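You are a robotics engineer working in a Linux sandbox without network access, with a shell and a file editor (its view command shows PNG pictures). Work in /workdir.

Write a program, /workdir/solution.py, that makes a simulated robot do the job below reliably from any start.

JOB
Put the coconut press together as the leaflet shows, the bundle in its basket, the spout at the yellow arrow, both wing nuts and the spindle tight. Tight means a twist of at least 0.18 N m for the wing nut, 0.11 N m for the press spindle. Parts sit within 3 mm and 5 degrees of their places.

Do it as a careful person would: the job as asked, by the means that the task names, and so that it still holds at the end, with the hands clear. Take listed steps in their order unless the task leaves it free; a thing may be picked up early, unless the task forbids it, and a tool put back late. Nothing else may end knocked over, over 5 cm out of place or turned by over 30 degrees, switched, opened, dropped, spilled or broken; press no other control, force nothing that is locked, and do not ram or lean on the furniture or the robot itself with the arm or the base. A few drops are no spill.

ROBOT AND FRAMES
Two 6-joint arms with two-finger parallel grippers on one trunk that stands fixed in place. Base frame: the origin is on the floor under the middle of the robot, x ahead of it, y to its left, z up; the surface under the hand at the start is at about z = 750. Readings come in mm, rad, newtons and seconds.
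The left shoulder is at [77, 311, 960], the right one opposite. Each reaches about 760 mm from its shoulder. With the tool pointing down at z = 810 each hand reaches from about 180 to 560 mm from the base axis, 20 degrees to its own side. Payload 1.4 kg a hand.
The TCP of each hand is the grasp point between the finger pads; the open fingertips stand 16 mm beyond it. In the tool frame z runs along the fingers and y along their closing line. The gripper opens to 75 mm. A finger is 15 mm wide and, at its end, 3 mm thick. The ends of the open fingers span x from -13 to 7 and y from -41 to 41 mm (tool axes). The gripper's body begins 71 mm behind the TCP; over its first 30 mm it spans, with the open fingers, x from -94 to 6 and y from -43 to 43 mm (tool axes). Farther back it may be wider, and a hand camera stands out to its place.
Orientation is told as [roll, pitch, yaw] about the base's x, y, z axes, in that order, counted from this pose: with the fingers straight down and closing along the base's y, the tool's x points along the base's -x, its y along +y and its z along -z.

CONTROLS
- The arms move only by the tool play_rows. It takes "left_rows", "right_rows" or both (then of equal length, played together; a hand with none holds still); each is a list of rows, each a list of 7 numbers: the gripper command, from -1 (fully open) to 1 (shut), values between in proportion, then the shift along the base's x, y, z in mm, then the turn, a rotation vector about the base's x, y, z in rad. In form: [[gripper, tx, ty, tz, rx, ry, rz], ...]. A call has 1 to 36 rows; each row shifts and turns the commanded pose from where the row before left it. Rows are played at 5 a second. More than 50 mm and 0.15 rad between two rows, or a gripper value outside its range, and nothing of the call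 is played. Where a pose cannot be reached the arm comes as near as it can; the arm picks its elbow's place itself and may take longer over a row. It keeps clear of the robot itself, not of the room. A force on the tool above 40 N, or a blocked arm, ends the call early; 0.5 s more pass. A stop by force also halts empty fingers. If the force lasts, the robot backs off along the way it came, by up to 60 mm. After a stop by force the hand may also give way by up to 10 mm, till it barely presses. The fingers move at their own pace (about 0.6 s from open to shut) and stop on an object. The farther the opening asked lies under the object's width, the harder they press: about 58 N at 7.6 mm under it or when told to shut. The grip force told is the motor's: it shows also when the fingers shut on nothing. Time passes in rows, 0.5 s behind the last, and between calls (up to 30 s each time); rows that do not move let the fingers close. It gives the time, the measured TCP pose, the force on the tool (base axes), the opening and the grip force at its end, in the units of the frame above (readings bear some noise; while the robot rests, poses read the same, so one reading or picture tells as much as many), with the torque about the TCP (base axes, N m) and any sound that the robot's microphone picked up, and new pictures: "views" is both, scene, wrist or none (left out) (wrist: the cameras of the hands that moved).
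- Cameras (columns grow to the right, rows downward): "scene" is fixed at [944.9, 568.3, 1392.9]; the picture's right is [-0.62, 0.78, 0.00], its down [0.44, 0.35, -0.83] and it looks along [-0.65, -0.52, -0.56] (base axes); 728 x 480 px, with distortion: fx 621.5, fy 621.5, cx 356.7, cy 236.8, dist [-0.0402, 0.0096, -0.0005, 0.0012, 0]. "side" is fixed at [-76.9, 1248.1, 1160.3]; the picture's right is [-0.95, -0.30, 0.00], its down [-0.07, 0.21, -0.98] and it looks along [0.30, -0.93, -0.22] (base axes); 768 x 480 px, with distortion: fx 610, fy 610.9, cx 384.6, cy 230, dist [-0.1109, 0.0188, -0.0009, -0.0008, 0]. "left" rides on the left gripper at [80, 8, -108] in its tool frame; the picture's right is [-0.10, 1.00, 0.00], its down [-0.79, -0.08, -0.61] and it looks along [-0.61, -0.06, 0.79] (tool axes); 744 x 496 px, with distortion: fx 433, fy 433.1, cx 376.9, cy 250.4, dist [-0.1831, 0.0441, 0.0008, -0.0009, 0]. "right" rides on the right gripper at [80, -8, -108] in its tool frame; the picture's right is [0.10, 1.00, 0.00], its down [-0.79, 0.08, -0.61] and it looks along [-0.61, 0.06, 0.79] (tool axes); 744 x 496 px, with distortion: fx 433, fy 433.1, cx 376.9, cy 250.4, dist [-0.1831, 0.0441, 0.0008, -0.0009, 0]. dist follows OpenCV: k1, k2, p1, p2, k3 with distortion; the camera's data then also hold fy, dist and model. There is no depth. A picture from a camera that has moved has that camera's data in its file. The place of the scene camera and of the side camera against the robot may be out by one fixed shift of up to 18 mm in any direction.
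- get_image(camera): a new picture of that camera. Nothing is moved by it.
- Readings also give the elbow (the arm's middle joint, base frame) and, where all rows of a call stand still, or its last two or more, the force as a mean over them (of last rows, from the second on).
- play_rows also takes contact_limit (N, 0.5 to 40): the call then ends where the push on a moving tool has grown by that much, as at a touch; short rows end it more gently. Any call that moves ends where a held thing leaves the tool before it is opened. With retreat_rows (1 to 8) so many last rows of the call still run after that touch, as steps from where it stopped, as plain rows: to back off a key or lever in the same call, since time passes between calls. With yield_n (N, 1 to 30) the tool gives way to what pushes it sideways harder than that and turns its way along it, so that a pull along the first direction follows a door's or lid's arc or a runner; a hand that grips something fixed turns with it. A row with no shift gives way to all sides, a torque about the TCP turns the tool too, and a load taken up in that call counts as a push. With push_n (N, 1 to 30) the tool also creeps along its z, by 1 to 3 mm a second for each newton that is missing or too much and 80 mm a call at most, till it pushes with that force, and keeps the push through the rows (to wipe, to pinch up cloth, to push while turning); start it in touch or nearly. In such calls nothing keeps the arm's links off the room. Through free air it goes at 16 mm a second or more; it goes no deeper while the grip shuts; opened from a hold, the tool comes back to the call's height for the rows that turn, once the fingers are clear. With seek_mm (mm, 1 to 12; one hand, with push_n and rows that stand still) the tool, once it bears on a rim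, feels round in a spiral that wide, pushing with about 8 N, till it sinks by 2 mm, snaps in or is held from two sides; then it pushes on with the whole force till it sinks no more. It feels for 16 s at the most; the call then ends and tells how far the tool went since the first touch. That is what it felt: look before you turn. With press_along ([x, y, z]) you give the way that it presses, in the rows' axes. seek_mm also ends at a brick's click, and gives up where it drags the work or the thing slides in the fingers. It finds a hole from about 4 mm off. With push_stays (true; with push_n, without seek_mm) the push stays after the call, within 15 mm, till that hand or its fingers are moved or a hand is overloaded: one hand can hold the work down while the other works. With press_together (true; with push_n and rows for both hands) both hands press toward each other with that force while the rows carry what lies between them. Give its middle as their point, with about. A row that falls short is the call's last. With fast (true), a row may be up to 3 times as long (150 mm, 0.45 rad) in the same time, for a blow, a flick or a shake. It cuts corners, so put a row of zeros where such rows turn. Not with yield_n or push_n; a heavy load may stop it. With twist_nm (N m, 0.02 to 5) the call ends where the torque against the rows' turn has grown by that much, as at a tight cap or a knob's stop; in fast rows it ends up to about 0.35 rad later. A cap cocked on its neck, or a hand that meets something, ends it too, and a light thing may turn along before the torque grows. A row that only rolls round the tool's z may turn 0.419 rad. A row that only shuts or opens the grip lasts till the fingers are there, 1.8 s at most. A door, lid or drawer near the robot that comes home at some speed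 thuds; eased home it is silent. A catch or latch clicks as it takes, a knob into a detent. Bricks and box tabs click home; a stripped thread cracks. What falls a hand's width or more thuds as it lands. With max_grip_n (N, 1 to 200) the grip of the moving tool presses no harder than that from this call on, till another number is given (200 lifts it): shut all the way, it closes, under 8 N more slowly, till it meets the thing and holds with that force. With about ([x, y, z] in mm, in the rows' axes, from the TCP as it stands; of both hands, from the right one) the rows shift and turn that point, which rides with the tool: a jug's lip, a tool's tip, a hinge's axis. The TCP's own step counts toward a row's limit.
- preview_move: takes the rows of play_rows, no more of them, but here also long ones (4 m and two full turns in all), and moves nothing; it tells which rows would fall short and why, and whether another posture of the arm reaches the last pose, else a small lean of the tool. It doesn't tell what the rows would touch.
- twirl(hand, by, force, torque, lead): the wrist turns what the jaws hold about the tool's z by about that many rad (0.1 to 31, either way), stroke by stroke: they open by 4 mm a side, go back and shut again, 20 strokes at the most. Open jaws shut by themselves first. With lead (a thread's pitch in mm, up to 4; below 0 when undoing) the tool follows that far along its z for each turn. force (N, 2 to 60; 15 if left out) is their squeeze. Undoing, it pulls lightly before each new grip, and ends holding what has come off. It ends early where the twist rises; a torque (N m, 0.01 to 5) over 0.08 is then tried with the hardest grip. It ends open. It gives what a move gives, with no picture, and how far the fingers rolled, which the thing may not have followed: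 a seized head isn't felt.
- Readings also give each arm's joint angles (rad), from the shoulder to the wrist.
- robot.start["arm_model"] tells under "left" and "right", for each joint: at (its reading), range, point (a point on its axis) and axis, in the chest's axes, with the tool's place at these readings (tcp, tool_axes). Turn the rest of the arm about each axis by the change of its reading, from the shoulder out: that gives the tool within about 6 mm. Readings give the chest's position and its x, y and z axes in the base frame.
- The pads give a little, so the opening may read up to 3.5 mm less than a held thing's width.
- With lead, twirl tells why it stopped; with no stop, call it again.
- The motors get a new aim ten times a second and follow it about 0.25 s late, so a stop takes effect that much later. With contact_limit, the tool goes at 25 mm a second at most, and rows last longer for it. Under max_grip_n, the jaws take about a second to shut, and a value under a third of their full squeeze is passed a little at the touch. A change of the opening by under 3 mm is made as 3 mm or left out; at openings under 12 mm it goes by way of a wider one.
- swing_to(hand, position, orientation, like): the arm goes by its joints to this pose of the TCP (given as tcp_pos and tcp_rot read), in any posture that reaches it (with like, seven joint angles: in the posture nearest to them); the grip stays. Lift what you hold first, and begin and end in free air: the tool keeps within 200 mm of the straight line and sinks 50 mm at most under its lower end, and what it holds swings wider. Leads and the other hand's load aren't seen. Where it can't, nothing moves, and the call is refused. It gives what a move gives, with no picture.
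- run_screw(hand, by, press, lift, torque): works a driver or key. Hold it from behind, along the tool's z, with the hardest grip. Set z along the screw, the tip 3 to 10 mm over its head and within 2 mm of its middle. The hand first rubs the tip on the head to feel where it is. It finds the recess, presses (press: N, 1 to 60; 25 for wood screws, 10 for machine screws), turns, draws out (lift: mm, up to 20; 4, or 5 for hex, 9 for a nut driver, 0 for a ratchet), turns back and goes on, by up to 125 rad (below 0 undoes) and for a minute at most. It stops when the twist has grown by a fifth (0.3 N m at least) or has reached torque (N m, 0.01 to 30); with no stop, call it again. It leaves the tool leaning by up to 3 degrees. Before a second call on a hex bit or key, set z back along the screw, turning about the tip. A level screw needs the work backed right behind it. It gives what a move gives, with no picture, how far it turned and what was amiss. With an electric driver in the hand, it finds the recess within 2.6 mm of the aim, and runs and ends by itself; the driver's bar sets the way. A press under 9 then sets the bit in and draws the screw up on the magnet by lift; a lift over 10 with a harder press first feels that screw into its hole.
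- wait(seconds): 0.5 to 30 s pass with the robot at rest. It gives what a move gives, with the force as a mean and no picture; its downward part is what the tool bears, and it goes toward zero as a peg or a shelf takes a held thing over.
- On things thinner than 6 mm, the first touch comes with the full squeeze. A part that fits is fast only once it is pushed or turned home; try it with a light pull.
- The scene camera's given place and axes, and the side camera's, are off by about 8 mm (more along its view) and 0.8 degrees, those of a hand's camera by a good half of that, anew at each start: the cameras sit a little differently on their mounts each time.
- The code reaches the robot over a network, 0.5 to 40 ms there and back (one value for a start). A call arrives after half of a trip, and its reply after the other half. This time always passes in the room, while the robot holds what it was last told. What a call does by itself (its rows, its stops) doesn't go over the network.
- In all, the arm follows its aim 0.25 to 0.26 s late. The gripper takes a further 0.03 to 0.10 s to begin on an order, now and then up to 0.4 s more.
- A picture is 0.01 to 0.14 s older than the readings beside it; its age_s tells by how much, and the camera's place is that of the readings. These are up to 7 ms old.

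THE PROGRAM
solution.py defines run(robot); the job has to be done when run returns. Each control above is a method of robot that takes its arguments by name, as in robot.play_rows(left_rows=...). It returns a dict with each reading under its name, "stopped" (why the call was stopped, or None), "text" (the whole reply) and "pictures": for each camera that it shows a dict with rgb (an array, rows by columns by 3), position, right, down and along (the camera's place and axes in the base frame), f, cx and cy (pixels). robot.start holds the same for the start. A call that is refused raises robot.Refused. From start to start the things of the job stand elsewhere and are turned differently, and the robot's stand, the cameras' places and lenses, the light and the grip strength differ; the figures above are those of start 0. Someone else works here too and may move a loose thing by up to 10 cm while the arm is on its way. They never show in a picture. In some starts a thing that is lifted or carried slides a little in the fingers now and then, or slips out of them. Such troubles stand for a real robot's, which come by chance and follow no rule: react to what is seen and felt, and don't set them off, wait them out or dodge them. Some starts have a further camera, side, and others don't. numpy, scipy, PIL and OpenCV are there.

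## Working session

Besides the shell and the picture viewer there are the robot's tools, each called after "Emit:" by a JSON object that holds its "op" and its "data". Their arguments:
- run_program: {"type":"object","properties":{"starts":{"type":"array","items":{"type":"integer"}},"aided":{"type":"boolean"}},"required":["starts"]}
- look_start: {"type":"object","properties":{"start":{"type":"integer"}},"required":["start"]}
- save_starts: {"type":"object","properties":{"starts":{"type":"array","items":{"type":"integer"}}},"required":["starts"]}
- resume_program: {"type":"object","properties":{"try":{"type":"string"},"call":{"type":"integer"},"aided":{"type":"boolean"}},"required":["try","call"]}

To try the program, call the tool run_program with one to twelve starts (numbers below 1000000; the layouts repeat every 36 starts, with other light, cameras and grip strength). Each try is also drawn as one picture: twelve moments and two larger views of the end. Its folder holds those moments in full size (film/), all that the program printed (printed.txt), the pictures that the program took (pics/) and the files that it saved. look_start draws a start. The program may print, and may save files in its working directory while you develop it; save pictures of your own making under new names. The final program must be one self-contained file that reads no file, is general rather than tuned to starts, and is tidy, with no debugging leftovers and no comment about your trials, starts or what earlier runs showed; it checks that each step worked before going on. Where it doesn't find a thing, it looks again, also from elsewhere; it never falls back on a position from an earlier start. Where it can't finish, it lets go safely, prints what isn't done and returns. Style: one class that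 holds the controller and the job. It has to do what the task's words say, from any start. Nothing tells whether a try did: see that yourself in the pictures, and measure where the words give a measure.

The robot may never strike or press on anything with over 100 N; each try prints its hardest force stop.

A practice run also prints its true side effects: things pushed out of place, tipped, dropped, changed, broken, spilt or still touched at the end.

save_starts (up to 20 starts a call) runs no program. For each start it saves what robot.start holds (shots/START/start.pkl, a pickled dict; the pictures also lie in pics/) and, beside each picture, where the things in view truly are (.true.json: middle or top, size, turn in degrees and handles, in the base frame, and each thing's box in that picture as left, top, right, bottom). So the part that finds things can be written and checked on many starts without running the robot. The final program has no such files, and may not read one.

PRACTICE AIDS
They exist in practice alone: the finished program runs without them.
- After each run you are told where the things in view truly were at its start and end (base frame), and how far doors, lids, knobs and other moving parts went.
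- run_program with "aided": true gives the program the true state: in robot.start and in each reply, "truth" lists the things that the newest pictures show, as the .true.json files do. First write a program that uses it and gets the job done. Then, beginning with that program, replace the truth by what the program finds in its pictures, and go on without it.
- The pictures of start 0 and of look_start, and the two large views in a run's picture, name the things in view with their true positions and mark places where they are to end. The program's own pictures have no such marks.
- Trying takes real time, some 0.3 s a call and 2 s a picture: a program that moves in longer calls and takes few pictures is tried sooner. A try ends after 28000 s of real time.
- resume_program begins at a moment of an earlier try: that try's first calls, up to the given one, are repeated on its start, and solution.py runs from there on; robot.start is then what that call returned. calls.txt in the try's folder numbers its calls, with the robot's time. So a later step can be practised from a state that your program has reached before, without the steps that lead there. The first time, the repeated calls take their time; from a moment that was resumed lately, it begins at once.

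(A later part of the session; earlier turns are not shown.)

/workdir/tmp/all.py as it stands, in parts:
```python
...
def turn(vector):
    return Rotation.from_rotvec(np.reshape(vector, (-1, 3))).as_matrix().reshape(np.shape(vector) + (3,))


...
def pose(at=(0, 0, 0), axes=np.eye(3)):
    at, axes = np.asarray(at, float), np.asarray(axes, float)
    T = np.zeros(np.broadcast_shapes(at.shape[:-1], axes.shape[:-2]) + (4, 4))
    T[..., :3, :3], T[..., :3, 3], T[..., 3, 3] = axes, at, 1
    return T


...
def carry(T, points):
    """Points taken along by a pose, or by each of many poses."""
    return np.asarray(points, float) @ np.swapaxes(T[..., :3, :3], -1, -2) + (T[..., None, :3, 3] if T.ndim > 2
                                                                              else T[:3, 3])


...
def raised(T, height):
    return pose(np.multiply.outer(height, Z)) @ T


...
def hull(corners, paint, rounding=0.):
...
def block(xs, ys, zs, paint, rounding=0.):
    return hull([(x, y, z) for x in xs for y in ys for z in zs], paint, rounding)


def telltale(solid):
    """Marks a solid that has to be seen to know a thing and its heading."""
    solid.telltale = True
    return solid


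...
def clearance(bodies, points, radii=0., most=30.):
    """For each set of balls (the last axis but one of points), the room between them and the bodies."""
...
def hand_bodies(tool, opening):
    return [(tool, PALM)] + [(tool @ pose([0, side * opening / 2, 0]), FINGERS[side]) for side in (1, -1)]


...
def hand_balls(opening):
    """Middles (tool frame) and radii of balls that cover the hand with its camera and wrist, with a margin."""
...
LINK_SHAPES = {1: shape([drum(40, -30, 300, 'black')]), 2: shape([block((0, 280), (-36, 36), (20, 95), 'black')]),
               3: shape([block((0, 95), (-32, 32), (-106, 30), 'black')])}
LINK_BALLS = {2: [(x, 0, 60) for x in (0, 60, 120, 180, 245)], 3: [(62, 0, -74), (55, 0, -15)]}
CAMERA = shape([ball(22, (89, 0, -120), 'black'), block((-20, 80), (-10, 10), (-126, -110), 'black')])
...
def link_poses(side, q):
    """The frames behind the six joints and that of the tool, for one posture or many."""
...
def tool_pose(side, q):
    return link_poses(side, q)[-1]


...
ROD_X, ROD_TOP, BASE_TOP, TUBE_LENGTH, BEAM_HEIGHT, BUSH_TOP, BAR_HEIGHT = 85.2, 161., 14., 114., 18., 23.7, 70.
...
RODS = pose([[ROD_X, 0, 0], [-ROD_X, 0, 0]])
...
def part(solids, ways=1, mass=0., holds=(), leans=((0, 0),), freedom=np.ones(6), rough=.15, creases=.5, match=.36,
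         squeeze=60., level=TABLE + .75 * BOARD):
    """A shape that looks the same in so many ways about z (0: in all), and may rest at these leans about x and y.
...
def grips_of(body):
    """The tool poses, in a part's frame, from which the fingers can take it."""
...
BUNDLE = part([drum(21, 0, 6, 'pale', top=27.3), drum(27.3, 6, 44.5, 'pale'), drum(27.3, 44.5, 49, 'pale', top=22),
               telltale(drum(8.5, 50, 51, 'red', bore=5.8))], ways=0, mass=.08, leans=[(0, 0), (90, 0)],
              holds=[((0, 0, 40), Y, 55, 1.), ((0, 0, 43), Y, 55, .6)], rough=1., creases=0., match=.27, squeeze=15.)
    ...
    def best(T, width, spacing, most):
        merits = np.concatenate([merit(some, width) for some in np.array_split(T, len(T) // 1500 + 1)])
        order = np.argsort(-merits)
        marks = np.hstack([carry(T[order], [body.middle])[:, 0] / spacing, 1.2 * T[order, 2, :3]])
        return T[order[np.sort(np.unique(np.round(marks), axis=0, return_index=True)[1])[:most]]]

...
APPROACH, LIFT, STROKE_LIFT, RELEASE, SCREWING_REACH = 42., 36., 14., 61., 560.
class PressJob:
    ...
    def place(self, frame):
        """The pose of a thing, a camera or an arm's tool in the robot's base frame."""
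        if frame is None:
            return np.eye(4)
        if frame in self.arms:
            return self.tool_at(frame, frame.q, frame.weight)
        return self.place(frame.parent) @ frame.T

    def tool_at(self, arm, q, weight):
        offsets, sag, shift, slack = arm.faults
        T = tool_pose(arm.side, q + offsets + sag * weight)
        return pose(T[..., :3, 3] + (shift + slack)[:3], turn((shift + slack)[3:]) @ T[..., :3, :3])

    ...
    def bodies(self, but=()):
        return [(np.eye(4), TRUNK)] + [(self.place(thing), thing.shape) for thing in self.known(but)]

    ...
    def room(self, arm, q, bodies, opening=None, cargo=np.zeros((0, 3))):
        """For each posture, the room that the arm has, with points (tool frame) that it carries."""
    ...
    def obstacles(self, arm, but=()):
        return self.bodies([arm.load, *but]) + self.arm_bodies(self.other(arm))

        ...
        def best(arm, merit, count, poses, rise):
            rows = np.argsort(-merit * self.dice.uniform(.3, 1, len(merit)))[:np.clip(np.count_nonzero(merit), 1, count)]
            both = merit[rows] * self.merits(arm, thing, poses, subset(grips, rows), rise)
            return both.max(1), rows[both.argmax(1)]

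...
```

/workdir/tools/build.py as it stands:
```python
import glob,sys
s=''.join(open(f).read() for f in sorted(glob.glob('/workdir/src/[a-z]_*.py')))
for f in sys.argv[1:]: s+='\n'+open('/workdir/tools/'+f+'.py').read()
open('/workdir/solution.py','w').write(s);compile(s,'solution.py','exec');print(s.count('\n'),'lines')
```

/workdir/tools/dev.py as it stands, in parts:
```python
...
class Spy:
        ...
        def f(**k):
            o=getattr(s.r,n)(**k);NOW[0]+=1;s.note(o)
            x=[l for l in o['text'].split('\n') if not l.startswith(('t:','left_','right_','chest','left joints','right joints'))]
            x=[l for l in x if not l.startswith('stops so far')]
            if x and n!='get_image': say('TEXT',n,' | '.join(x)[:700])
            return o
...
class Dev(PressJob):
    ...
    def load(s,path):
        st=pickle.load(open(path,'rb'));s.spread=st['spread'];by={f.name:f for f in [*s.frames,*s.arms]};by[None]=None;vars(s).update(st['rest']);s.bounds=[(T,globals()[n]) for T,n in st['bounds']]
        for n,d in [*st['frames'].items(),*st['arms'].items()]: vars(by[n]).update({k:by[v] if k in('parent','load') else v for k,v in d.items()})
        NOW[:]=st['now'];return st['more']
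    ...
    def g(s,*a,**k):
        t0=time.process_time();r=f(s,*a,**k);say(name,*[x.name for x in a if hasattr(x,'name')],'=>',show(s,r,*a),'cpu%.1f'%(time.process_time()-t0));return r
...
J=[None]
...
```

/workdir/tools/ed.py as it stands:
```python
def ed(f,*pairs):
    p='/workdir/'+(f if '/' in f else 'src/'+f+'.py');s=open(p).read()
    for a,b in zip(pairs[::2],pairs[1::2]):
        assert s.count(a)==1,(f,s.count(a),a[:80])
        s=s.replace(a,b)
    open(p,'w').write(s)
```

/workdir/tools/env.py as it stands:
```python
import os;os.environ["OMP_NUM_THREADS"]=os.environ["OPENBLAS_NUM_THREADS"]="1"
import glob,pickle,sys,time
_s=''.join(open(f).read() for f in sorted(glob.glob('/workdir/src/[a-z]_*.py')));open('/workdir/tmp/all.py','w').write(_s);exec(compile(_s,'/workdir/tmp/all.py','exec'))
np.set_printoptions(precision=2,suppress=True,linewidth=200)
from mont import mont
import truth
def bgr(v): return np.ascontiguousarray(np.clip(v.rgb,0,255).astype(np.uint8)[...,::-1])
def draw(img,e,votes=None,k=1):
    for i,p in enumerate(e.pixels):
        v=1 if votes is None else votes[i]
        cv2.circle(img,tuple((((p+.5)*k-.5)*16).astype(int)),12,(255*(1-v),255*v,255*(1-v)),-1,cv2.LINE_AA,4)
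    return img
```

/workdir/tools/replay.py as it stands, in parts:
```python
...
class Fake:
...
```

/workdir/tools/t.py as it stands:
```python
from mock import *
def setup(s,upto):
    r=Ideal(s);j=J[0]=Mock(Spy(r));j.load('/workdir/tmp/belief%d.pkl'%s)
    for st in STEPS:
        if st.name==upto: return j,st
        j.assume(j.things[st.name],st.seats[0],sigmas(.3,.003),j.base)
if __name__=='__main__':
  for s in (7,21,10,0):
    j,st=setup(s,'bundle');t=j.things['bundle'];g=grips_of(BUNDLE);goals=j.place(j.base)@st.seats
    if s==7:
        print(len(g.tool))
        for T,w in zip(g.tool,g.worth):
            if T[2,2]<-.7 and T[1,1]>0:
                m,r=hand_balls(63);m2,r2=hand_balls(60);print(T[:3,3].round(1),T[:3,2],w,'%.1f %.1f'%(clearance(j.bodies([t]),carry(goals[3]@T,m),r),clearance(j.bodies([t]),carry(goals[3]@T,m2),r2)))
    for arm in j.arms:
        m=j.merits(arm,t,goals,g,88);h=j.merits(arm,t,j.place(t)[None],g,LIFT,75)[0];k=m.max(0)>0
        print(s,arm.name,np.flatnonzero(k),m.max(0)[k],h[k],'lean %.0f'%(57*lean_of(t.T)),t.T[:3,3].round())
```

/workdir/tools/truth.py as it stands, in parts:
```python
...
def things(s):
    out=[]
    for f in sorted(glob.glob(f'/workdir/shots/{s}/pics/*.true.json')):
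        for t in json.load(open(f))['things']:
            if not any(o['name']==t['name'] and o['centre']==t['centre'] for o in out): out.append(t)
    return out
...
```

```bash
cd /workdir/tools; python3 dec.py nut 030 031 033 | sed 's/n2//g' | cut -c1-150
```

```text
030_0   ok 0.3,0.1  ok 1.0,1.3
030_16   ok 0.7,0.6  ok 0.6,0.4n1
030_19   ok 0.7,1.3  ok 0.9,0.6
030_20   ok 0.6,0.3n1  ok 1.9,1.4
030_24   ok 0.5,0.4n1  ok 0.7,0.5n1
030_26   ok 0.6,1.3
030_27   ok 0.8,0.5  ok 1.0,0.7n1
030_32   ok 0.2,0.2  ok 1.6,1.8n1
030_67   ok 0.7,0.7  ok 0.4,0.8n1
030_8   H 0.8,4.5n1  ok 0.8,0.1n1  ok 0.8,1.0
031_21   H 4.5,3.0n1  H 2.9,3.4n1  H 9.9,3.4n1  H 1.7,3.8n1  H 1.5,2.3n1  H 1.5,3.0  ok 0.7,-0.2  ok 0.7,0.9
031_23   ok 1.1,0.5  ok 0.2,0.1n1
031_26   ok 0.8,0.8  ok 0.7,0.0
031_46   ok 1.3,0.0  ok 1.4,1.2
031_60   H 0.8,2.6n1  H 1.1,4.6n1  ok 1.6,0.5n1  ok 1.0,1.2
031_61   ok 0.4,0.3n1  ok 0.7,1.2n1
031_65   ok 1.0,1.2n1  ok 0.8,0.8n1
031_66   ok 0.3,0.1  H 0.6,4.9n1  H 1.6,6.6n1  ok 1.0,1.1n1
031_69   ok 0.6,0.5n1  ok 0.4,0.4n1
031_70   H 0.7,4.4n1  H 4.9,6.7n1  H 0.8,5.4n1  H 4.3,5.1n1  ok 0.4,0.7n1  ok 0.3,1.1n1
031_71   ok 0.9,0.9  ok 1.1,0.1
033_1   ok 1.3,0.5n1  ok 1.1,0.7
033_11   ok 0.7,-0.2  ok 1.1,1.1
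033_13   ok 0.8,0.0  ok 1.3,2.0n1
033_15   ok 0.7,1.0n1  ok 0.8,0.2
033_17   ok 1.3,0.0  ok 0.9,1.1
033_2   H 13.3,3.7n1  ok 1.8,1.2  ok 2.1,1.0n1
033_3   ok 0.9,-0.3  ok 0.7,0.4
033_4   ok 0.7,1.0  ok 1.4,-0.2
033_5   ok 1.1,0.7  ok 0.9,0.3
033_6   ok 1.1,-0.2  H 8.4,4.1n1  H 3.6,0.3n1  H 11.9,2.1n1  ok 2.6,1.5n1
033_7   H 5.6,0.9n1  H 7.9,3.1n1  H 8.1,2.1n1  H 4.6,-0.9n1  ok 0.5,0.1  ok 0.8,0.7
033_9   H 1.2,4.3n1  H 1.8,6.0n1  H 1.3,6.0n1  H 1.4,5.1n1  H 0.8,5.8n1  H 0.7,5.2n1  H 1.0,3.4n1  H 2.9,7.0n1  ok 1.0,-0.1n1
```

```bash
cd /workdir/tools; W=175 ./lg 033_start2 377 470 | grep -v "travel.*err\|scan\|check_load\|hover\|TRUTH" | tail -14;  W=230 ./lg 033_start2 455 466; echo; W=175 ./lg 033_start9 | awk '/===== first nut/,/FAIL/' | grep -v "travel.*err\|scan\|check_load\|hover\|TRUTH" | head -24
```

```text
 404  714.5 plan_grip first nut => left m0.14 tcp[ 3. 18.  6.] z[ 0.39 -0.1  -0.92] x[-0.9   0.18 -0.4 ] stop[ 294. -206.  768.] cpu4.8
 410  729.0 take left first nut => (True, 'F[-0.8  0.2  0.3] M[0.02 0.02 0.  ] o12.5', '[2.0 -1.9 0.8 0.4 0.5 -0.2]') cpu0.3
 419  743.8 put_down left => None cpu0.6
 422  751.7 plan_grip first nut => right m0.26 tcp[-0. 10. 21.] z[-0.27 -0.17 -0.95] x[-0.85 -0.42  0.32] stopNone cpu0.1
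 428  761.1 take right first nut => (True, 'F[1.5 0.  0.4] M[0.01 0.04 0.02] o49.0', '[-0.1 -0.2 0.8 -0.1 0.0 -0.2]') cpu0.4
 449  792.2 lower right => 13.5 F[-2.1 -1.5  2.8] M[-0.04  0.07  0.02] o49.0 rel[83.3 4.1 159.5 -] y-150.1 l1.1 cpu0.0
 450  793.7 lower right => 8.0 F[-1.  -1.3  3.3] M[-0.09  0.04  0.01] o49.0 rel[81.0 7.8 158.4 -] y-150.2 l2.6 cpu0.0
 451  795.1 lower right => 6.9 F[ 0.1 -0.1  2.7] M[-0.03  0.03 -0.01] o49.0 rel[80.0 9.4 157.1 -] y-150.2 l3.7 cpu0.0
 454  797.9 set_in right first nut => ('HELD', '[76.0 12.8 177.2 -] y-149.7 l3.2') cpu1.7
 458  801.9 set_in right first nut => ('HELD', '[82.0 3.4 177.3 0] y-150.1 l25.7') cpu2.6
 460  812.0 TEXT play_rows the right forearm leant on something, up to 33 N | stopped in row 29 (right hand): the arm was blocked (forearm on something outside); the commanded
 461  814.2 TEXT play_rows the right forearm leant on something, up to 4 N
 464  827.8 TEXT play_rows stopped in row 15 (right hand): the force on the tool passed its limit at 48 N (the readings are from after the stop); the commanded pose is now the
 465  830.6 travel r [427. 121. 864.] stopped in row 15 (right hand): the force on the tool passed its limit at 48 N (the readings are from after the stop); the commanded pose
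 457  797.9 check_load right => lean 25.9 o49.0 cpu1.3
 457  797.9 hover right => [82.7 3.1 177.5 0] y-150.1 l25.9 cpu2.6
 458  801.9 set_in right first nut => ('HELD', '[82.0 3.4 177.3 0] y-150.1 l25.7') cpu2.6
 459  805.2 travel l [ 297.  415. 1040.]  err [-4.0 -1.0 -4.0 -0.5 1.2 0.2] cpu0.1
 460  812.0 TEXT play_rows the right forearm leant on something, up to 33 N | stopped in row 29 (right hand): the arm was blocked (forearm on something outside); the commanded pose is now the measured one
 461  814.2 TEXT play_rows the right forearm leant on something, up to 4 N
 461  814.2 travel r [356. 352. 966.] stopped in row 29 (right hand): the arm was blocked (forearm on something outside); the commanded pose is now the measured one err [93.0 38.7 255.6 5.6 -5.6 -18.1] cpu0.7
 462  814.2 check_load right => lean 7.2 o49.0 cpu1.4
 464  827.8 TEXT play_rows stopped in row 15 (right hand): the force on the tool passed its limit at 48 N (the readings are from after the stop); the commanded pose is now the measured one
 465  830.6 travel r [427. 121. 864.] stopped in row 15 (right hand): the force on the tool passed its limit at 48 N (the readings are from after the stop); the commanded pose is now the measured one err [158.7 -19.8 169.7 17.0 -2
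 466  830.6 check_load right => lean 143.9 o49.0 cpu0.1

 453  820.2 ===== first nut
 456  827.0 plan_grip first nut => right m0.43 tcp[ 0. -3. 26.] z[ 0.4  -0.04 -0.92] x[-0.92  0.04 -0.4 ] stopNone cpu0.1
 461  834.9 take right first nut => (True, 'F[-2.3  0.5  1.1] M[ 0.02 -0.02  0.01] o48.6', '[2.2 1.9 -0.3 0.0 0.4 0.1]') cpu0.3
 464  839.6 DROP first nut [385. -93. 921.] lean 2
 465  840.7 TEXT play_rows heard: thud
 466  842.3 lose first nut => [([418.0, -337.0, 769.0], 0), ([450.0, 271.0, 754.0], 0), ([416.0, -5.0, 800.0], 0), ([388.0, -137.0, 762.0], 180), ([302.0, -388.0, 770.0], 0), 
 472  849.6   NEW r first nut True m0.56 w91 t0.25 [-0.6 -0.7 1.3 0.1 -0.5 -3.0] -> [ 389.7 -134.3  756.8] y110.4 l0.6
 474  852.6 plan_grip first nut => right m0.79 tcp[ 0.  0. 12.] z[-0.18  0.36 -0.91] x[-0.36  0.84  0.41] stopNone cpu0.1
 480  862.0 take right first nut => (True, 'F[0.4 0.8 0.3] M[-0.12 -0.03  0.05] o19.4', '[1.6 -1.5 0.0 0.4 -0.0 0.2]') cpu0.5
 505  905.9 lower right => 13.5 F[-2.3 -1.3  4.4] M[0.06 0.11 0.04] o19.4 rel[86.1 0.3 159.8] y149.9 l0.3 cpu0.0
 508  908.4 set_in right first nut => ('HELD', '[87.1 0.6 176.6 -] y153.5 l1.5') cpu2.1
 521  924.1 lower right => 13.5 F[-1.1 -0.5  3.6] M[-0.03  0.12  0.03] o19.4 rel[83.7 0.6 161.5] y149.6 l1.2 cpu0.0
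 524  926.6 set_in right first nut => ('HELD', '[82.8 -0.9 175.7 ] y149.4 l0.8') cpu2.1
 535  939.2 lower right => 13.5 F[-0.9  0.2  5.8] M[-0.03  0.05  0.04] o19.4 rel[84.0 1.0 161.7 ] y150.1 l1.8 cpu0.0
 538  941.6 set_in right first nut => ('HELD', '[83.3 -0.1 176.5 ] y150.3 l1.6') cpu2.0
 553  960.3 lower right => 13.5 F[-2.7  0.   3.5] M[-0.03  0.1   0.04] o19.4 rel[85.3 1.2 160.1 ] y149.9 l1.0 cpu0.0
 556  962.6 set_in right first nut => ('HELD', '[86.6 0.0 177.2 -] y150.6 l1.3') cpu1.9
 565  987.0 put_down right => None cpu0.6
 567  989.3 plan_grip first nut => right m0.81 tcp[ 1.  0. 12.] z[-0.04 -0.46 -0.89] x[-0.51 -0.75  0.41] stopNone cpu0.1
 573 1001.1 take right first nut => (True, 'F[ 0.2 -1.4  1.7] M[ 0.05 -0.01  0.  ] o19.2', '[-0.4 -1.4 2.2 0.3 0.1 0.1]') cpu0.4
 607 1051.4 lower right => 13.5 F[-3.7 -1.   5.8] M[0.04 0.03 0.01] o19.2 rel[85.6 0.4 160.3 -] y-30.0 l1.0 cpu0.0
 610 1053.6 set_in right first nut => ('HELD', '[86.0 -1.2 178.9 ] y-29.8 l1.7') cpu2.0
 629 1078.3 lower right => 13.5 F[-1.9 -0.1  4.5] M[-0.03  0.12  0.  ] o19.2 rel[84.7 0.1 160.9 -] y-29.8 l0.0 cpu0.0
 632 1080.5 set_in right first nut => ('HELD', '[86.2 -1.1 179.0 0] y-29.8 l1.3') cpu1.6
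```

```bash
cd /workdir/tools; python3 - <<'EOF'
from replay import *
j=J[0]=Dev(Spy(Fake(2)))
for n in (457,462,466):
    j.load('/workdir/runs/033_start2/s%04d.pkl'%n);a=j.right
    print(n,a.q,[f[:3,3].round() for f in link_poses(-1,a.q)],j.place(a)[:3,2],j.place(a)[:3,0],'room',j.room(a,a.q[None],j.obstacles(a)),'left',j.left.q)
print(carry(j.place(j.base),RODS[:,:3,3]),[f[:3,3].round() for f in link_poses(1,j.left.q)])
EOF
ls ../runs/033_start2/film; grep -l "leant" ../runs/0[23]*/log.txt
```

```text
457 [ 0.78  0.02  2.56 -0.75  1.7   0.06] [array([  60., -300.,  960.]), array([  74., -286.,  960.]), array([  79., -281., 1224.]), array([ 206., -155., 1047.]), array([ 257., -105., 1028.]), array([ 257., -105., 1028.]), array([375., -14., 942.])] [ 0.78  0.58 -0.25] [-0.22 -0.12 -0.97] room [17.03] left [0.41 0.33 1.54 0.95 0.98 0.5 ]
462 [ 0.96  1.27  0.79 -0.68  0.8   0.25] [array([  60., -300.,  960.]), array([  71., -284.,  960.]), array([ 215.,  -76., 1038.]), array([354., 125., 976.]), array([396., 184., 990.]), array([396., 184., 990.]), array([362., 352., 969.])] [-0.16  0.98  0.13] [-0.15  0.11 -0.98] room [25.85] left [-0.45  0.    1.56  1.41  1.57  0.  ]
466 [0.54 1.39 0.55 1.35 0.42 2.04] [array([  60., -300.,  960.]), array([  77., -290.,  960.]), array([ 299., -155., 1008.]), array([514., -26., 976.]), array([505., -31., 903.]), array([505., -31., 903.]), array([431., 120., 868.])] [-0.51  0.75 -0.42] [0.3  0.61 0.73] room [6.87] left [-0.45  0.    1.56  1.41  1.57  0.  ]
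[[367.71 -13.46 750.13]
 [347.98 155.79 750.06]] [array([ 60., 300., 960.]), array([ 78., 309., 960.]), array([  78.,  309., 1224.]), array([ 299.,  416., 1285.]), array([ 310.,  421., 1212.]), array([ 310.,  421., 1212.]), array([ 296.,  414., 1041.])]
00_0s.png
01_40s.png
02_89s.png
03_135s.png
04_194s.png
05_271s.png
06_421s.png
07_588s.png
08_763s.png
09_898s.png
10_1053s.png
11_1207s.png
../runs/023_start2/log.txt
../runs/025_start27/log.txt
../runs/028_start32/log.txt
../runs/029_start20/log.txt
../runs/033_start2/log.txt
```

```bash
cd /workdir/tools; for d in ../runs/031_*; do echo -n "${d##*start} "; awk '/===== bundle/,/===== plate/' $d/log.txt | grep "hover\|set_in\|TRUTH\|plan_grip\| take " | tail -6 | sed -E 's/.*hover \w+ => \[(\S+ \S+ \S+).*l([0-9.]+) .*/H(\1 l\2)/; s/.*released., .\[(\S+ \S+ \S+).*/R(\1)/; s/.*TRUTH.*bundle(\[[^]]*\]).*/T\1/; s/.*plan_grip.* z(\[[^]]*\]).*/z\1/; s/.* take .* o([0-9.]+).*/o\1/' | tr '\n' ' '; grep TRUTH $d/log.txt | tail -1 | sed -E 's/.*bundle(\[[^]]*\]).*/end\1/' | cut -c1-30; done
```

```text
21 z[ 0.35 -0.1  -0.93] o55.0 H(-0.4 0.2 97.6 l0.8) H(-0.2 -0.8 28.7 l1.4) R(-0.6 -1.0 23.9) T[ 0 -2 50] end[ 1 -2 50]
23 z[ 0.35 -0.2  -0.92] o54.6 H(-0.2 -0.4 95.7 l0.2) H(-0.1 -0.1 30.9 l0.7) R(0.5 1.9 26.4) T[ 0 0 50] end[ 0 0 50]
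26 z[ 0.18 -0.08 -0.98] o55.0 H(0.6 -0.4 96.8 l0.3) H(-0.4 0.5 30.5 l0.1) R(-0.3 -0.3 24.2) T[ 1 1 50] end[ 1 1 50]
46 z[ 0.15 -0.37 -0.92] o54.9 H(-0.0 -0.1 97.7 l0.5) H(1.0 -0.6 30.9 l0.3) R(0.9 -1.4 25.0) T[ 0 -1 50] end[ 0 -1 50]
60 z[ 0.03  0.14 -0.99] o54.8 H(1.5 1.1 95.1 l0.4) H(0.4 0.4 29.0 l0.2) R(-0.7 1.0 27.5) T[ 0 1 50] end[ 0 1 50]
61 z[ 0.24 -0.32 -0.92] o54.6 H(0.1 -0.8 98.1 l0.2) H(0.6 -0.2 29.4 l0.2) R(-1.3 1.6 25.3) T[ 0 3 50] end[ 0 3 50]
64 z[ 0.16 -0.35 -0.92] o55.7 H(0.1 -0.1 99.1 l0.3) H(0.5 0.7 29.5 l0.2) R(-0.0 1.5 25.4) T[-1 1 50] end[-1 1 50]
65 z[ 0.29 -0.26 -0.92] o54.8 H(1.1 -0.3 97.3 l0.4) H(0.1 -0.3 29.4 l0.1) R(2.2 0.7 24.7) T[ 1 -2 50] end[ 1 -2 50]
66 z[ 0.26  0.31 -0.91] o55.2 H(0.4 0.7 98.9 l0.6) H(-0.6 0.1 29.1 l0.3) R(1.3 -0.3 26.2) T[ 0 0 50] end[ 0 0 50]
69 z[ 0.08 -0.36 -0.93] o55.0 H(0.8 0.1 96.8 l0.3) H(-0.0 0.6 27.5 l0.3) R(-0.3 0.9 23.1) T[-2 2 50] end[-2 3 50]
70 z[-0.08  0.13 -0.99] o54.9 H(0.6 -0.0 97.0 l0.1) H(-0.6 -0.5 30.8 l1.1) R(0.1 0.4 25.2) T[-2 -1 50] end[-2 -1 50]
71 z[ 0.15 -0.37 -0.92] o54.6 H(0.3 -0.6 98.1 l0.1) H(0.1 0.5 29.2 l0.4) R(-1.4 1.8 25.5) T[-1 2 50] end[-1 2 50]
```

```bash
cd /workdir/tools; python3 - <<'EOF'
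from t import *
j,st=setup(7,'bundle');t=j.things['bundle'];g=grips_of(BUNDLE);goals=j.place(j.base)@raised(st.seats,st.drop)
seen=set()
for T,w in zip(g.tool,g.worth):
    k=(round(T[2,3],1),round(T[2,0],2))
    if T[2,2]<-.7 and k not in seen:
        seen.add(k);print(k,w,[round(float(clearance(j.bodies([t]),carry(goals[3]@T,hand_balls(o)[0]),hand_balls(o)[1])),1) for o in (61,64,67,70)])
EOF
```

```text
(np.float64(49.4), np.float64(-0.59)) 0.8 [-1.4, -0.8, -1.6, -2.4]
(np.float64(50.2), np.float64(-0.41)) 0.8 [2.5, 1.1, -0.3, -1.7]
(np.float64(50.6), np.float64(-0.21)) 0.8 [2.5, 1.2, -0.1, -1.5]
(np.float64(50.5), np.float64(-0.0)) 0.8 [0.4, -0.1, -1.2, -1.4]
(np.float64(50.0), np.float64(0.21)) 0.8 [-2.3, -3.1, -2.7, -1.4]
(np.float64(49.0), np.float64(0.41)) 0.8 [-1.9, -1.4, -1.2, -2.3]
(np.float64(47.6), np.float64(0.59)) 0.8 [-2.3, -2.6, -2.6, -2.3]
(np.float64(41.5), np.float64(-0.59)) 1.0 [-2.3, -2.3, -2.3, -2.3]
(np.float64(42.1), np.float64(-0.41)) 1.0 [-3.0, -3.9, -2.5, -1.1]
(np.float64(42.6), np.float64(-0.21)) 1.0 [-1.8, -1.8, -1.8, -1.4]
(np.float64(43.0), np.float64(-0.0)) 1.0 [-2.2, -1.2, -0.9, -2.2]
(np.float64(43.2), np.float64(0.21)) 1.0 [-2.7, -2.7, -2.3, -3.4]
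(np.float64(43.4), np.float64(0.41)) 1.0 [-2.6, -3.1, -2.7, -2.7]
(np.float64(43.3), np.float64(0.59)) 1.0 [-3.6, -3.9, -2.8, -1.8]
(np.float64(52.4), np.float64(-0.59)) 0.48 [0.9, -0.5, -1.8, -3.2]
(np.float64(53.2), np.float64(-0.41)) 0.48 [2.6, 1.2, -0.2, -1.5]
(np.float64(53.6), np.float64(-0.21)) 0.48 [2.5, 1.2, -0.1, -1.1]
(np.float64(53.5), np.float64(-0.0)) 0.48 [0.5, -0.8, -2.0, -2.6]
(np.float64(53.0), np.float64(0.21)) 0.48 [-3.2, -2.3, -1.9, -1.4]
(np.float64(52.0), np.float64(0.41)) 0.48 [-2.3, -1.9, -0.9, -2.3]
(np.float64(50.6), np.float64(0.59)) 0.48 [-2.4, -3.4, -3.8, -3.3]
(np.float64(44.5), np.float64(-0.59)) 0.6 [-3.5, -2.2, -0.8, -1.6]
(np.float64(45.1), np.float64(-0.41)) 0.6 [-1.8, -1.8, -1.8, -0.9]
(np.float64(45.6), np.float64(-0.21)) 0.6 [1.2, 1.2, 0.5, -0.8]
(np.float64(46.0), np.float64(-0.0)) 0.6 [-2.4, -1.2, -0.9, -2.3]
(np.float64(46.2), np.float64(0.21)) 0.6 [-0.1, -1.2, -2.1, -2.3]
(np.float64(46.4), np.float64(0.41)) 0.6 [-2.6, -3.1, -2.5, -1.9]
(np.float64(46.3), np.float64(0.59)) 0.6 [-4.6, -3.8, -2.8, -1.8]
```

```bash
cd /workdir/tools; cat > /tmp/p34.py <<'EOF'
from ed import ed
ed('f_belief',"= 42., 36., 14., 61., 560.","= 42., 36., 14., 66., 560.")
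ed('i_grasp',"widest=RELEASE,","widest=RELEASE - 5,")
ed('d_parts',"[7], .6, lean=.15,","[7], .6, (2.8, 1.5), lean=.15,")
ed('g_move','''        links = link_poses(arm.side, q)
        points = np.concatenate([carry(self.tool_at(arm, q, arm.weight), np.vstack([middles, cargo]))]
                                + [carry(links[i], balls) for i, balls in LINK_BALLS.items()], 1)
''','''        links = self.links_at(arm, q)
        points = np.concatenate([carry(links[-1], np.vstack([middles, cargo]))]
                                + [carry(links[i], balls) for i, balls in LINK_BALLS.items()], 1)
''','''carry(links[-1], middles), radii, 34.) - 4)''','''guarded, radii, 34.) - 4)''',
'''  # the robot's own guard takes the hand to be open
''','''
        guarded = carry(tool_pose(arm.side, q), middles)  # the robot's own guard goes by its readings and an open hand
''')
ed('f_belief','''    def tool_at(self, arm, q, weight):
        offsets, sag, shift, slack = arm.faults
        T = tool_pose(arm.side, q + offsets + sag * weight)
        return pose(T[..., :3, 3] + (shift + slack)[:3], turn((shift + slack)[3:]) @ T[..., :3, :3])
''','''    def links_at(self, arm, q):
        """Where the links and the tool truly are at these joint readings."""
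        offsets, sag, shift, slack = arm.faults
        T = np.array(link_poses(arm.side, q + offsets + sag * arm.weight))
        return pose(T[..., :3, 3] + (shift + slack)[:3], turn((shift + slack)[3:]) @ T[..., :3, :3])
''',"return self.tool_at(frame, frame.q, frame.weight)","return self.links_at(frame, frame.q)[-1]",
'''        links, tool = link_poses(arm.side, arm.q), self.place(arm)
        return [(links[i], body) for i, body in LINK_SHAPES.items()] + hand_bodies(tool, arm.opening) + [(tool, CAMERA)]
''','''        *links, tool = self.links_at(arm, arm.q)
        return [(links[i], body) for i, body in LINK_SHAPES.items()] + hand_bodies(tool, arm.opening) + [(tool, CAMERA)]
''')
EOF
PYTHONPATH=. python3 /tmp/p34.py; grep -n "tool_at" ../src/*.py *.py; python3 build.py; awk 'length>120{print FILENAME": "FNR": "$0}' ../src/*.py; python3 - <<'EOF'
from replay import *
j=J[0]=Dev(Spy(Fake(2)))
for n in (457,462,466):
    j.load('/workdir/runs/033_start2/s%04d.pkl'%n);a=j.right
    print(n,j.links_at(a,a.q)[3:,:3,3].round().tolist(),'room',j.room(a,a.q[None],j.obstacles(a)))
EOF
grep -h -B1 "leant" ../runs/028_start32/log.txt ../runs/029_start20/log.txt | cut -c1-200 | head -8
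```

```text
ba.py:6:def tool(a): return PressJob.tool_at(None,Record(**a),a['q'],a['weight'])
1916 lines
../src/d_parts.py: 66:              telltale(hull([(x, y, z) for x, y in ((0, -73.5), (12.4, -62), (-12.4, -62)) for z in (13, 14.2)], 'brass'))]
../src/i_grasp.py: 9:         stages = [(lift, 0) for lift in np.linspace(rise, 0, int(rise / 25) + 2)] + [(0, back), (0, back / 2)] * (back > 0)
../src/i_grasp.py: 39:             rows = np.argsort(-merit * self.dice.uniform(.3, 1, len(merit)))[:np.clip(np.count_nonzero(merit), 1, count)]
../src/i_grasp.py: 50:             plans += [Record(merit=.5 * min(merit, onward[k] + hope[k] * merit ** .3), arm=arm, row=row, stopover=places[k])
../src/i_grasp.py: 156:         """Gets the thing into a hand that can bring it to one of these seats on the base; gives the arm and the seat."""
../src/j_fit.py: 57:         shifts = self.dice.normal(size=(8, 3)) * np.linspace([4, 4, 0], 0, 8) + np.outer(height + np.linspace(3, -4, 8), Z)
457 [[200.0, -154.0, 1049.0], [251.0, -104.0, 1030.0], [251.0, -104.0, 1030.0], [369.0, -13.0, 945.0]] room [17.03]
462 [[349.0, 125.0, 973.0], [390.0, 185.0, 987.0], [390.0, 185.0, 987.0], [356.0, 352.0, 966.0]] room [23.29]
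466 [[508.0, -26.0, 974.0], [500.0, -31.0, 901.0], [500.0, -31.0, 901.0], [427.0, 121.0, 864.0]] room [6.87]
 825 1115.8 check_load right => lean 7.9 o31.2 cpu0.4
 827 1126.8 TEXT play_rows right hand out of reach, approached as far as the arm can: row 10 (row 10: the arm would meet the robot's body; short by 5.0 mm and 0.052 rad) | the right wrist leant on som
--
 703 1188.4 scan right => 0 cpu0.5
 704 1190.2 TEXT play_rows the right forearm leant on something, up to 25 N | stopped in row 3 (right hand): the arm was blocked (forearm on something outside); the commanded pose is now the measured 
```

```bash
cd /workdir/tools; cat > /tmp/p35.py <<'EOF'
from ed import ed
ed('g_move',"LINK_BALLS.values())), 45)]","LINK_BALLS.values())), LINK_RADIUS)]")
ed('c_hand',"(55, 0, -15)]}\n","(55, 0, -15)]}\nLINK_RADIUS = 55.\n")
ed('d_parts','''BASE = part([block((-105, 105), (-75, 75), (3.5, BASE_TOP), 'green', 1.5),
             telltale(hull([(x, y, z) for x, y in ((0, -73.5), (12.4, -62), (-12.4, -62)) for z in (13, 14.2)], 'brass'))]
''','''ARROW = ((0, -73.5), (12.4, -62), (-12.4, -62))
BASE = part([block((-105, 105), (-75, 75), (3.5, BASE_TOP), 'green', 1.5),
             telltale(hull([(x, y, z) for x, y in ARROW for z in (13, 14.2)], 'brass'))]
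''')
ed('i_grasp','''        stages = [(lift, 0) for lift in np.linspace(rise, 0, int(rise / 25) + 2)] + [(0, back), (0, back / 2)] * (back > 0)
''','''        stages = [(lift, 0) for lift in np.linspace(rise, 0, int(rise / 25) + 2)]
        stages += [(0, back), (0, back / 2)] if back else []
''','''            rows = np.argsort(-merit * self.dice.uniform(.3, 1, len(merit)))[:np.clip(np.count_nonzero(merit), 1, count)]
''','''            order = np.argsort(-merit * self.dice.uniform(.3, 1, len(merit)))
            rows = order[:np.clip(np.count_nonzero(merit), 1, count)]
''','''            plans += [Record(merit=.5 * min(merit, onward[k] + hope[k] * merit ** .3), arm=arm, row=row, stopover=places[k])
                      for arm, merits in zip(self.arms, taking)
                      for k, (merit, row) in enumerate(zip(*best(arm, merits, 60, places, LIFT)))]
''','''            for arm, merits in zip(self.arms, taking):
                merit, rows = best(arm, merits, 60, places, LIFT)
                merit = .5 * np.minimum(merit, onward + hope * merit ** .3)
                k = merit.argmax()
                plans.append(Record(merit=merit[k], arm=arm, row=rows[k], stopover=places[k]))
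''','''"""Gets the thing into a hand that can bring it to one of these seats on the base; gives the arm and the seat."""''',
'''"""Gets the thing into a hand that can bring it to one of these seats; gives the arm and the seat."""''')
ed('j_fit','''        shifts = self.dice.normal(size=(8, 3)) * np.linspace([4, 4, 0], 0, 8) + np.outer(height + np.linspace(3, -4, 8), Z)
''','''        shifts = self.dice.normal(np.outer(height + np.linspace(3, -4, 8), Z), np.linspace([4, 4, 0], 0, 8))
''')
EOF
PYTHONPATH=. python3 /tmp/p35.py; python3 build.py dev full; (WD=w0 timeout 560 python3 mock.py 1 2 23 19 0 14 2>&1 | grep -v "is together" | tail -12) & (WD=w1 timeout 560 python3 mock.py 31 21 26 32 17 20 2>&1 | grep -v "is together"| tail -12); wait
```

```text
2012 lines
1 t771 cpu50 pics162  pan:r0.32 bas:l0.97 bun:l0.24 pla:l0.97 tub:r0.89 tub:r0.81 bea:r0.32[ 0.   0.  -0.5] nut:r0.15 nut:r0.72 spi:r0.52 [8, 8, 13]
2 t761 cpu50 pics161  pan:l0.34 bas:l0.97 bun:l0.49 pla:l0.99 tub:r0.90 tub:l0.78 bea:r0.72 nut:r0.76 nut:l0.60 spi:r0.12 [8, 8, 12]
23 t952 cpu41 pics189  bas:l0.97 pan:l0.67 bas:l0.97 bun:l0.61 pla:l0.93 tub:r0.78 tub:r0.63 bea:r0.52 nut:l0.30 nut:l0.05> nut:l0.37 spi:r0.09> spi:r0.23 [8, 19, 14]
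19 t914 cpu46 pics184  bas:r0.97 pan:l0.20 bas:r0.97 bun:r0.21> bun:r0.63 pla:l0.78 tub:r0.90 tub:r0.63 bea:r0.70 nut:r0.43 nut:r0.18 spi:r0.29 [8, 20, 14]
0 t877 cpu47 pics181  pan:l0.45 bas:l0.97 bun:l0.25 pla:l0.99 tub:r0.71 tub:r0.90 bea:r0.72 nut:r0.24> nut:l0.62 nut:r0.47 spi:r0.19> spi:r0.19 [14, 8, 14]
14 t837 cpu48 pics175  pan:l0.53 bas:l0.97 bun:l0.56 pla:l1.00 tub:r0.78 tub:r0.80 bea:l0.41 nut:r0.33 nut:r0.39 spi:r0.14> spi:r0.24 [15, 8, 13]
31 t1012 cpu65 pics200  bas:r0.97 pan:l0.20> pan:l0.07 bas:r0.98 bun:l0.30> bun:r0.56 pla:l0.82 tub:r0.63 tub:r0.90 bea:r0.52 nut:r0.24 nut:r0.35 spi:r0.10> spi:r0.04> spi:r0.00 [17, 8, 15]
21 t1004 cpu41 pics194  pan:l0.27> pan:l0.44 bas:l0.98 bun:l0.58 pla:l0.81 tub:r0.63 tub:r0.78 bea:r0.26 nut:r0.24> nut:l0.45 nut:r0.28 spi:r0.09> spi:r0.13 [16, 10, 18]
26 t828 cpu50 pics178  pan:l0.25 bas:l0.97 bun:l0.17 pla:l1.00 tub:r0.90 tub:r0.78 bea:r0.72 nut:r0.78 nut:r0.00> nut:r0.07> nut:r0.14 spi:r0.25 [9, 11, 13]
32 t926 cpu44 pics185  bas:l0.90 pan:l0.27> pan:l0.31 bas:l0.98 bun:l0.57 pla:l0.90 tub:r0.63 tub:r0.90[-0.3   0.    0.25] bea:r0.05 nut:r0.29 nut:l0.15> nut:l0.14 spi:r0.33 [16, 8, 13]
17 t736 cpu47 pics159  pan:l0.42 bas:l0.98 bun:l0.50 pla:l1.00 tub:r0.90 tub:r0.63 bea:r0.71 nut:r0.20 nut:l0.46 spi:r0.15 [8, 8, 10]
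20 t885 cpu47 pics182  pan:l0.54 bas:l0.97 bun:l0.58 pla:l0.97 tub:r0.78 tub:l0.63 bea:l0.62 nut:r0.43 nut:r0.15> nut:l0.27 spi:r0.11> spi:r0.31 [15, 8, 14]
```

```bash
cd /workdir; ls; ls src; wc -l src/*.py solution.py; ls runs 2>/dev/null | tail -20
```

```text
pics
runs
shots
solution.py
src
start0
tmp
tools
a_geom.py
b_edges.py
c_hand.py
d_parts.py
e_search.py
f_belief.py
g_move.py
h_look.py
i_grasp.py
j_fit.py
k_screw.py
l_job.py
   288 src/a_geom.py
   202 src/b_edges.py
   125 src/c_hand.py
   162 src/d_parts.py
   100 src/e_search.py
   154 src/f_belief.py
   146 src/g_move.py
   271 src/h_look.py
   185 src/i_grasp.py
   108 src/j_fit.py
   102 src/k_screw.py
    79 src/l_job.py
  2012 solution.py
  3934 total
031_start61
031_start64
031_start65
031_start66
031_start69
031_start70
031_start71
032_start64
033_start1
033_start11
033_start13
033_start15
033_start17
033_start2
033_start3
033_start4
033_start5
033_start6
033_start7
033_start9
```

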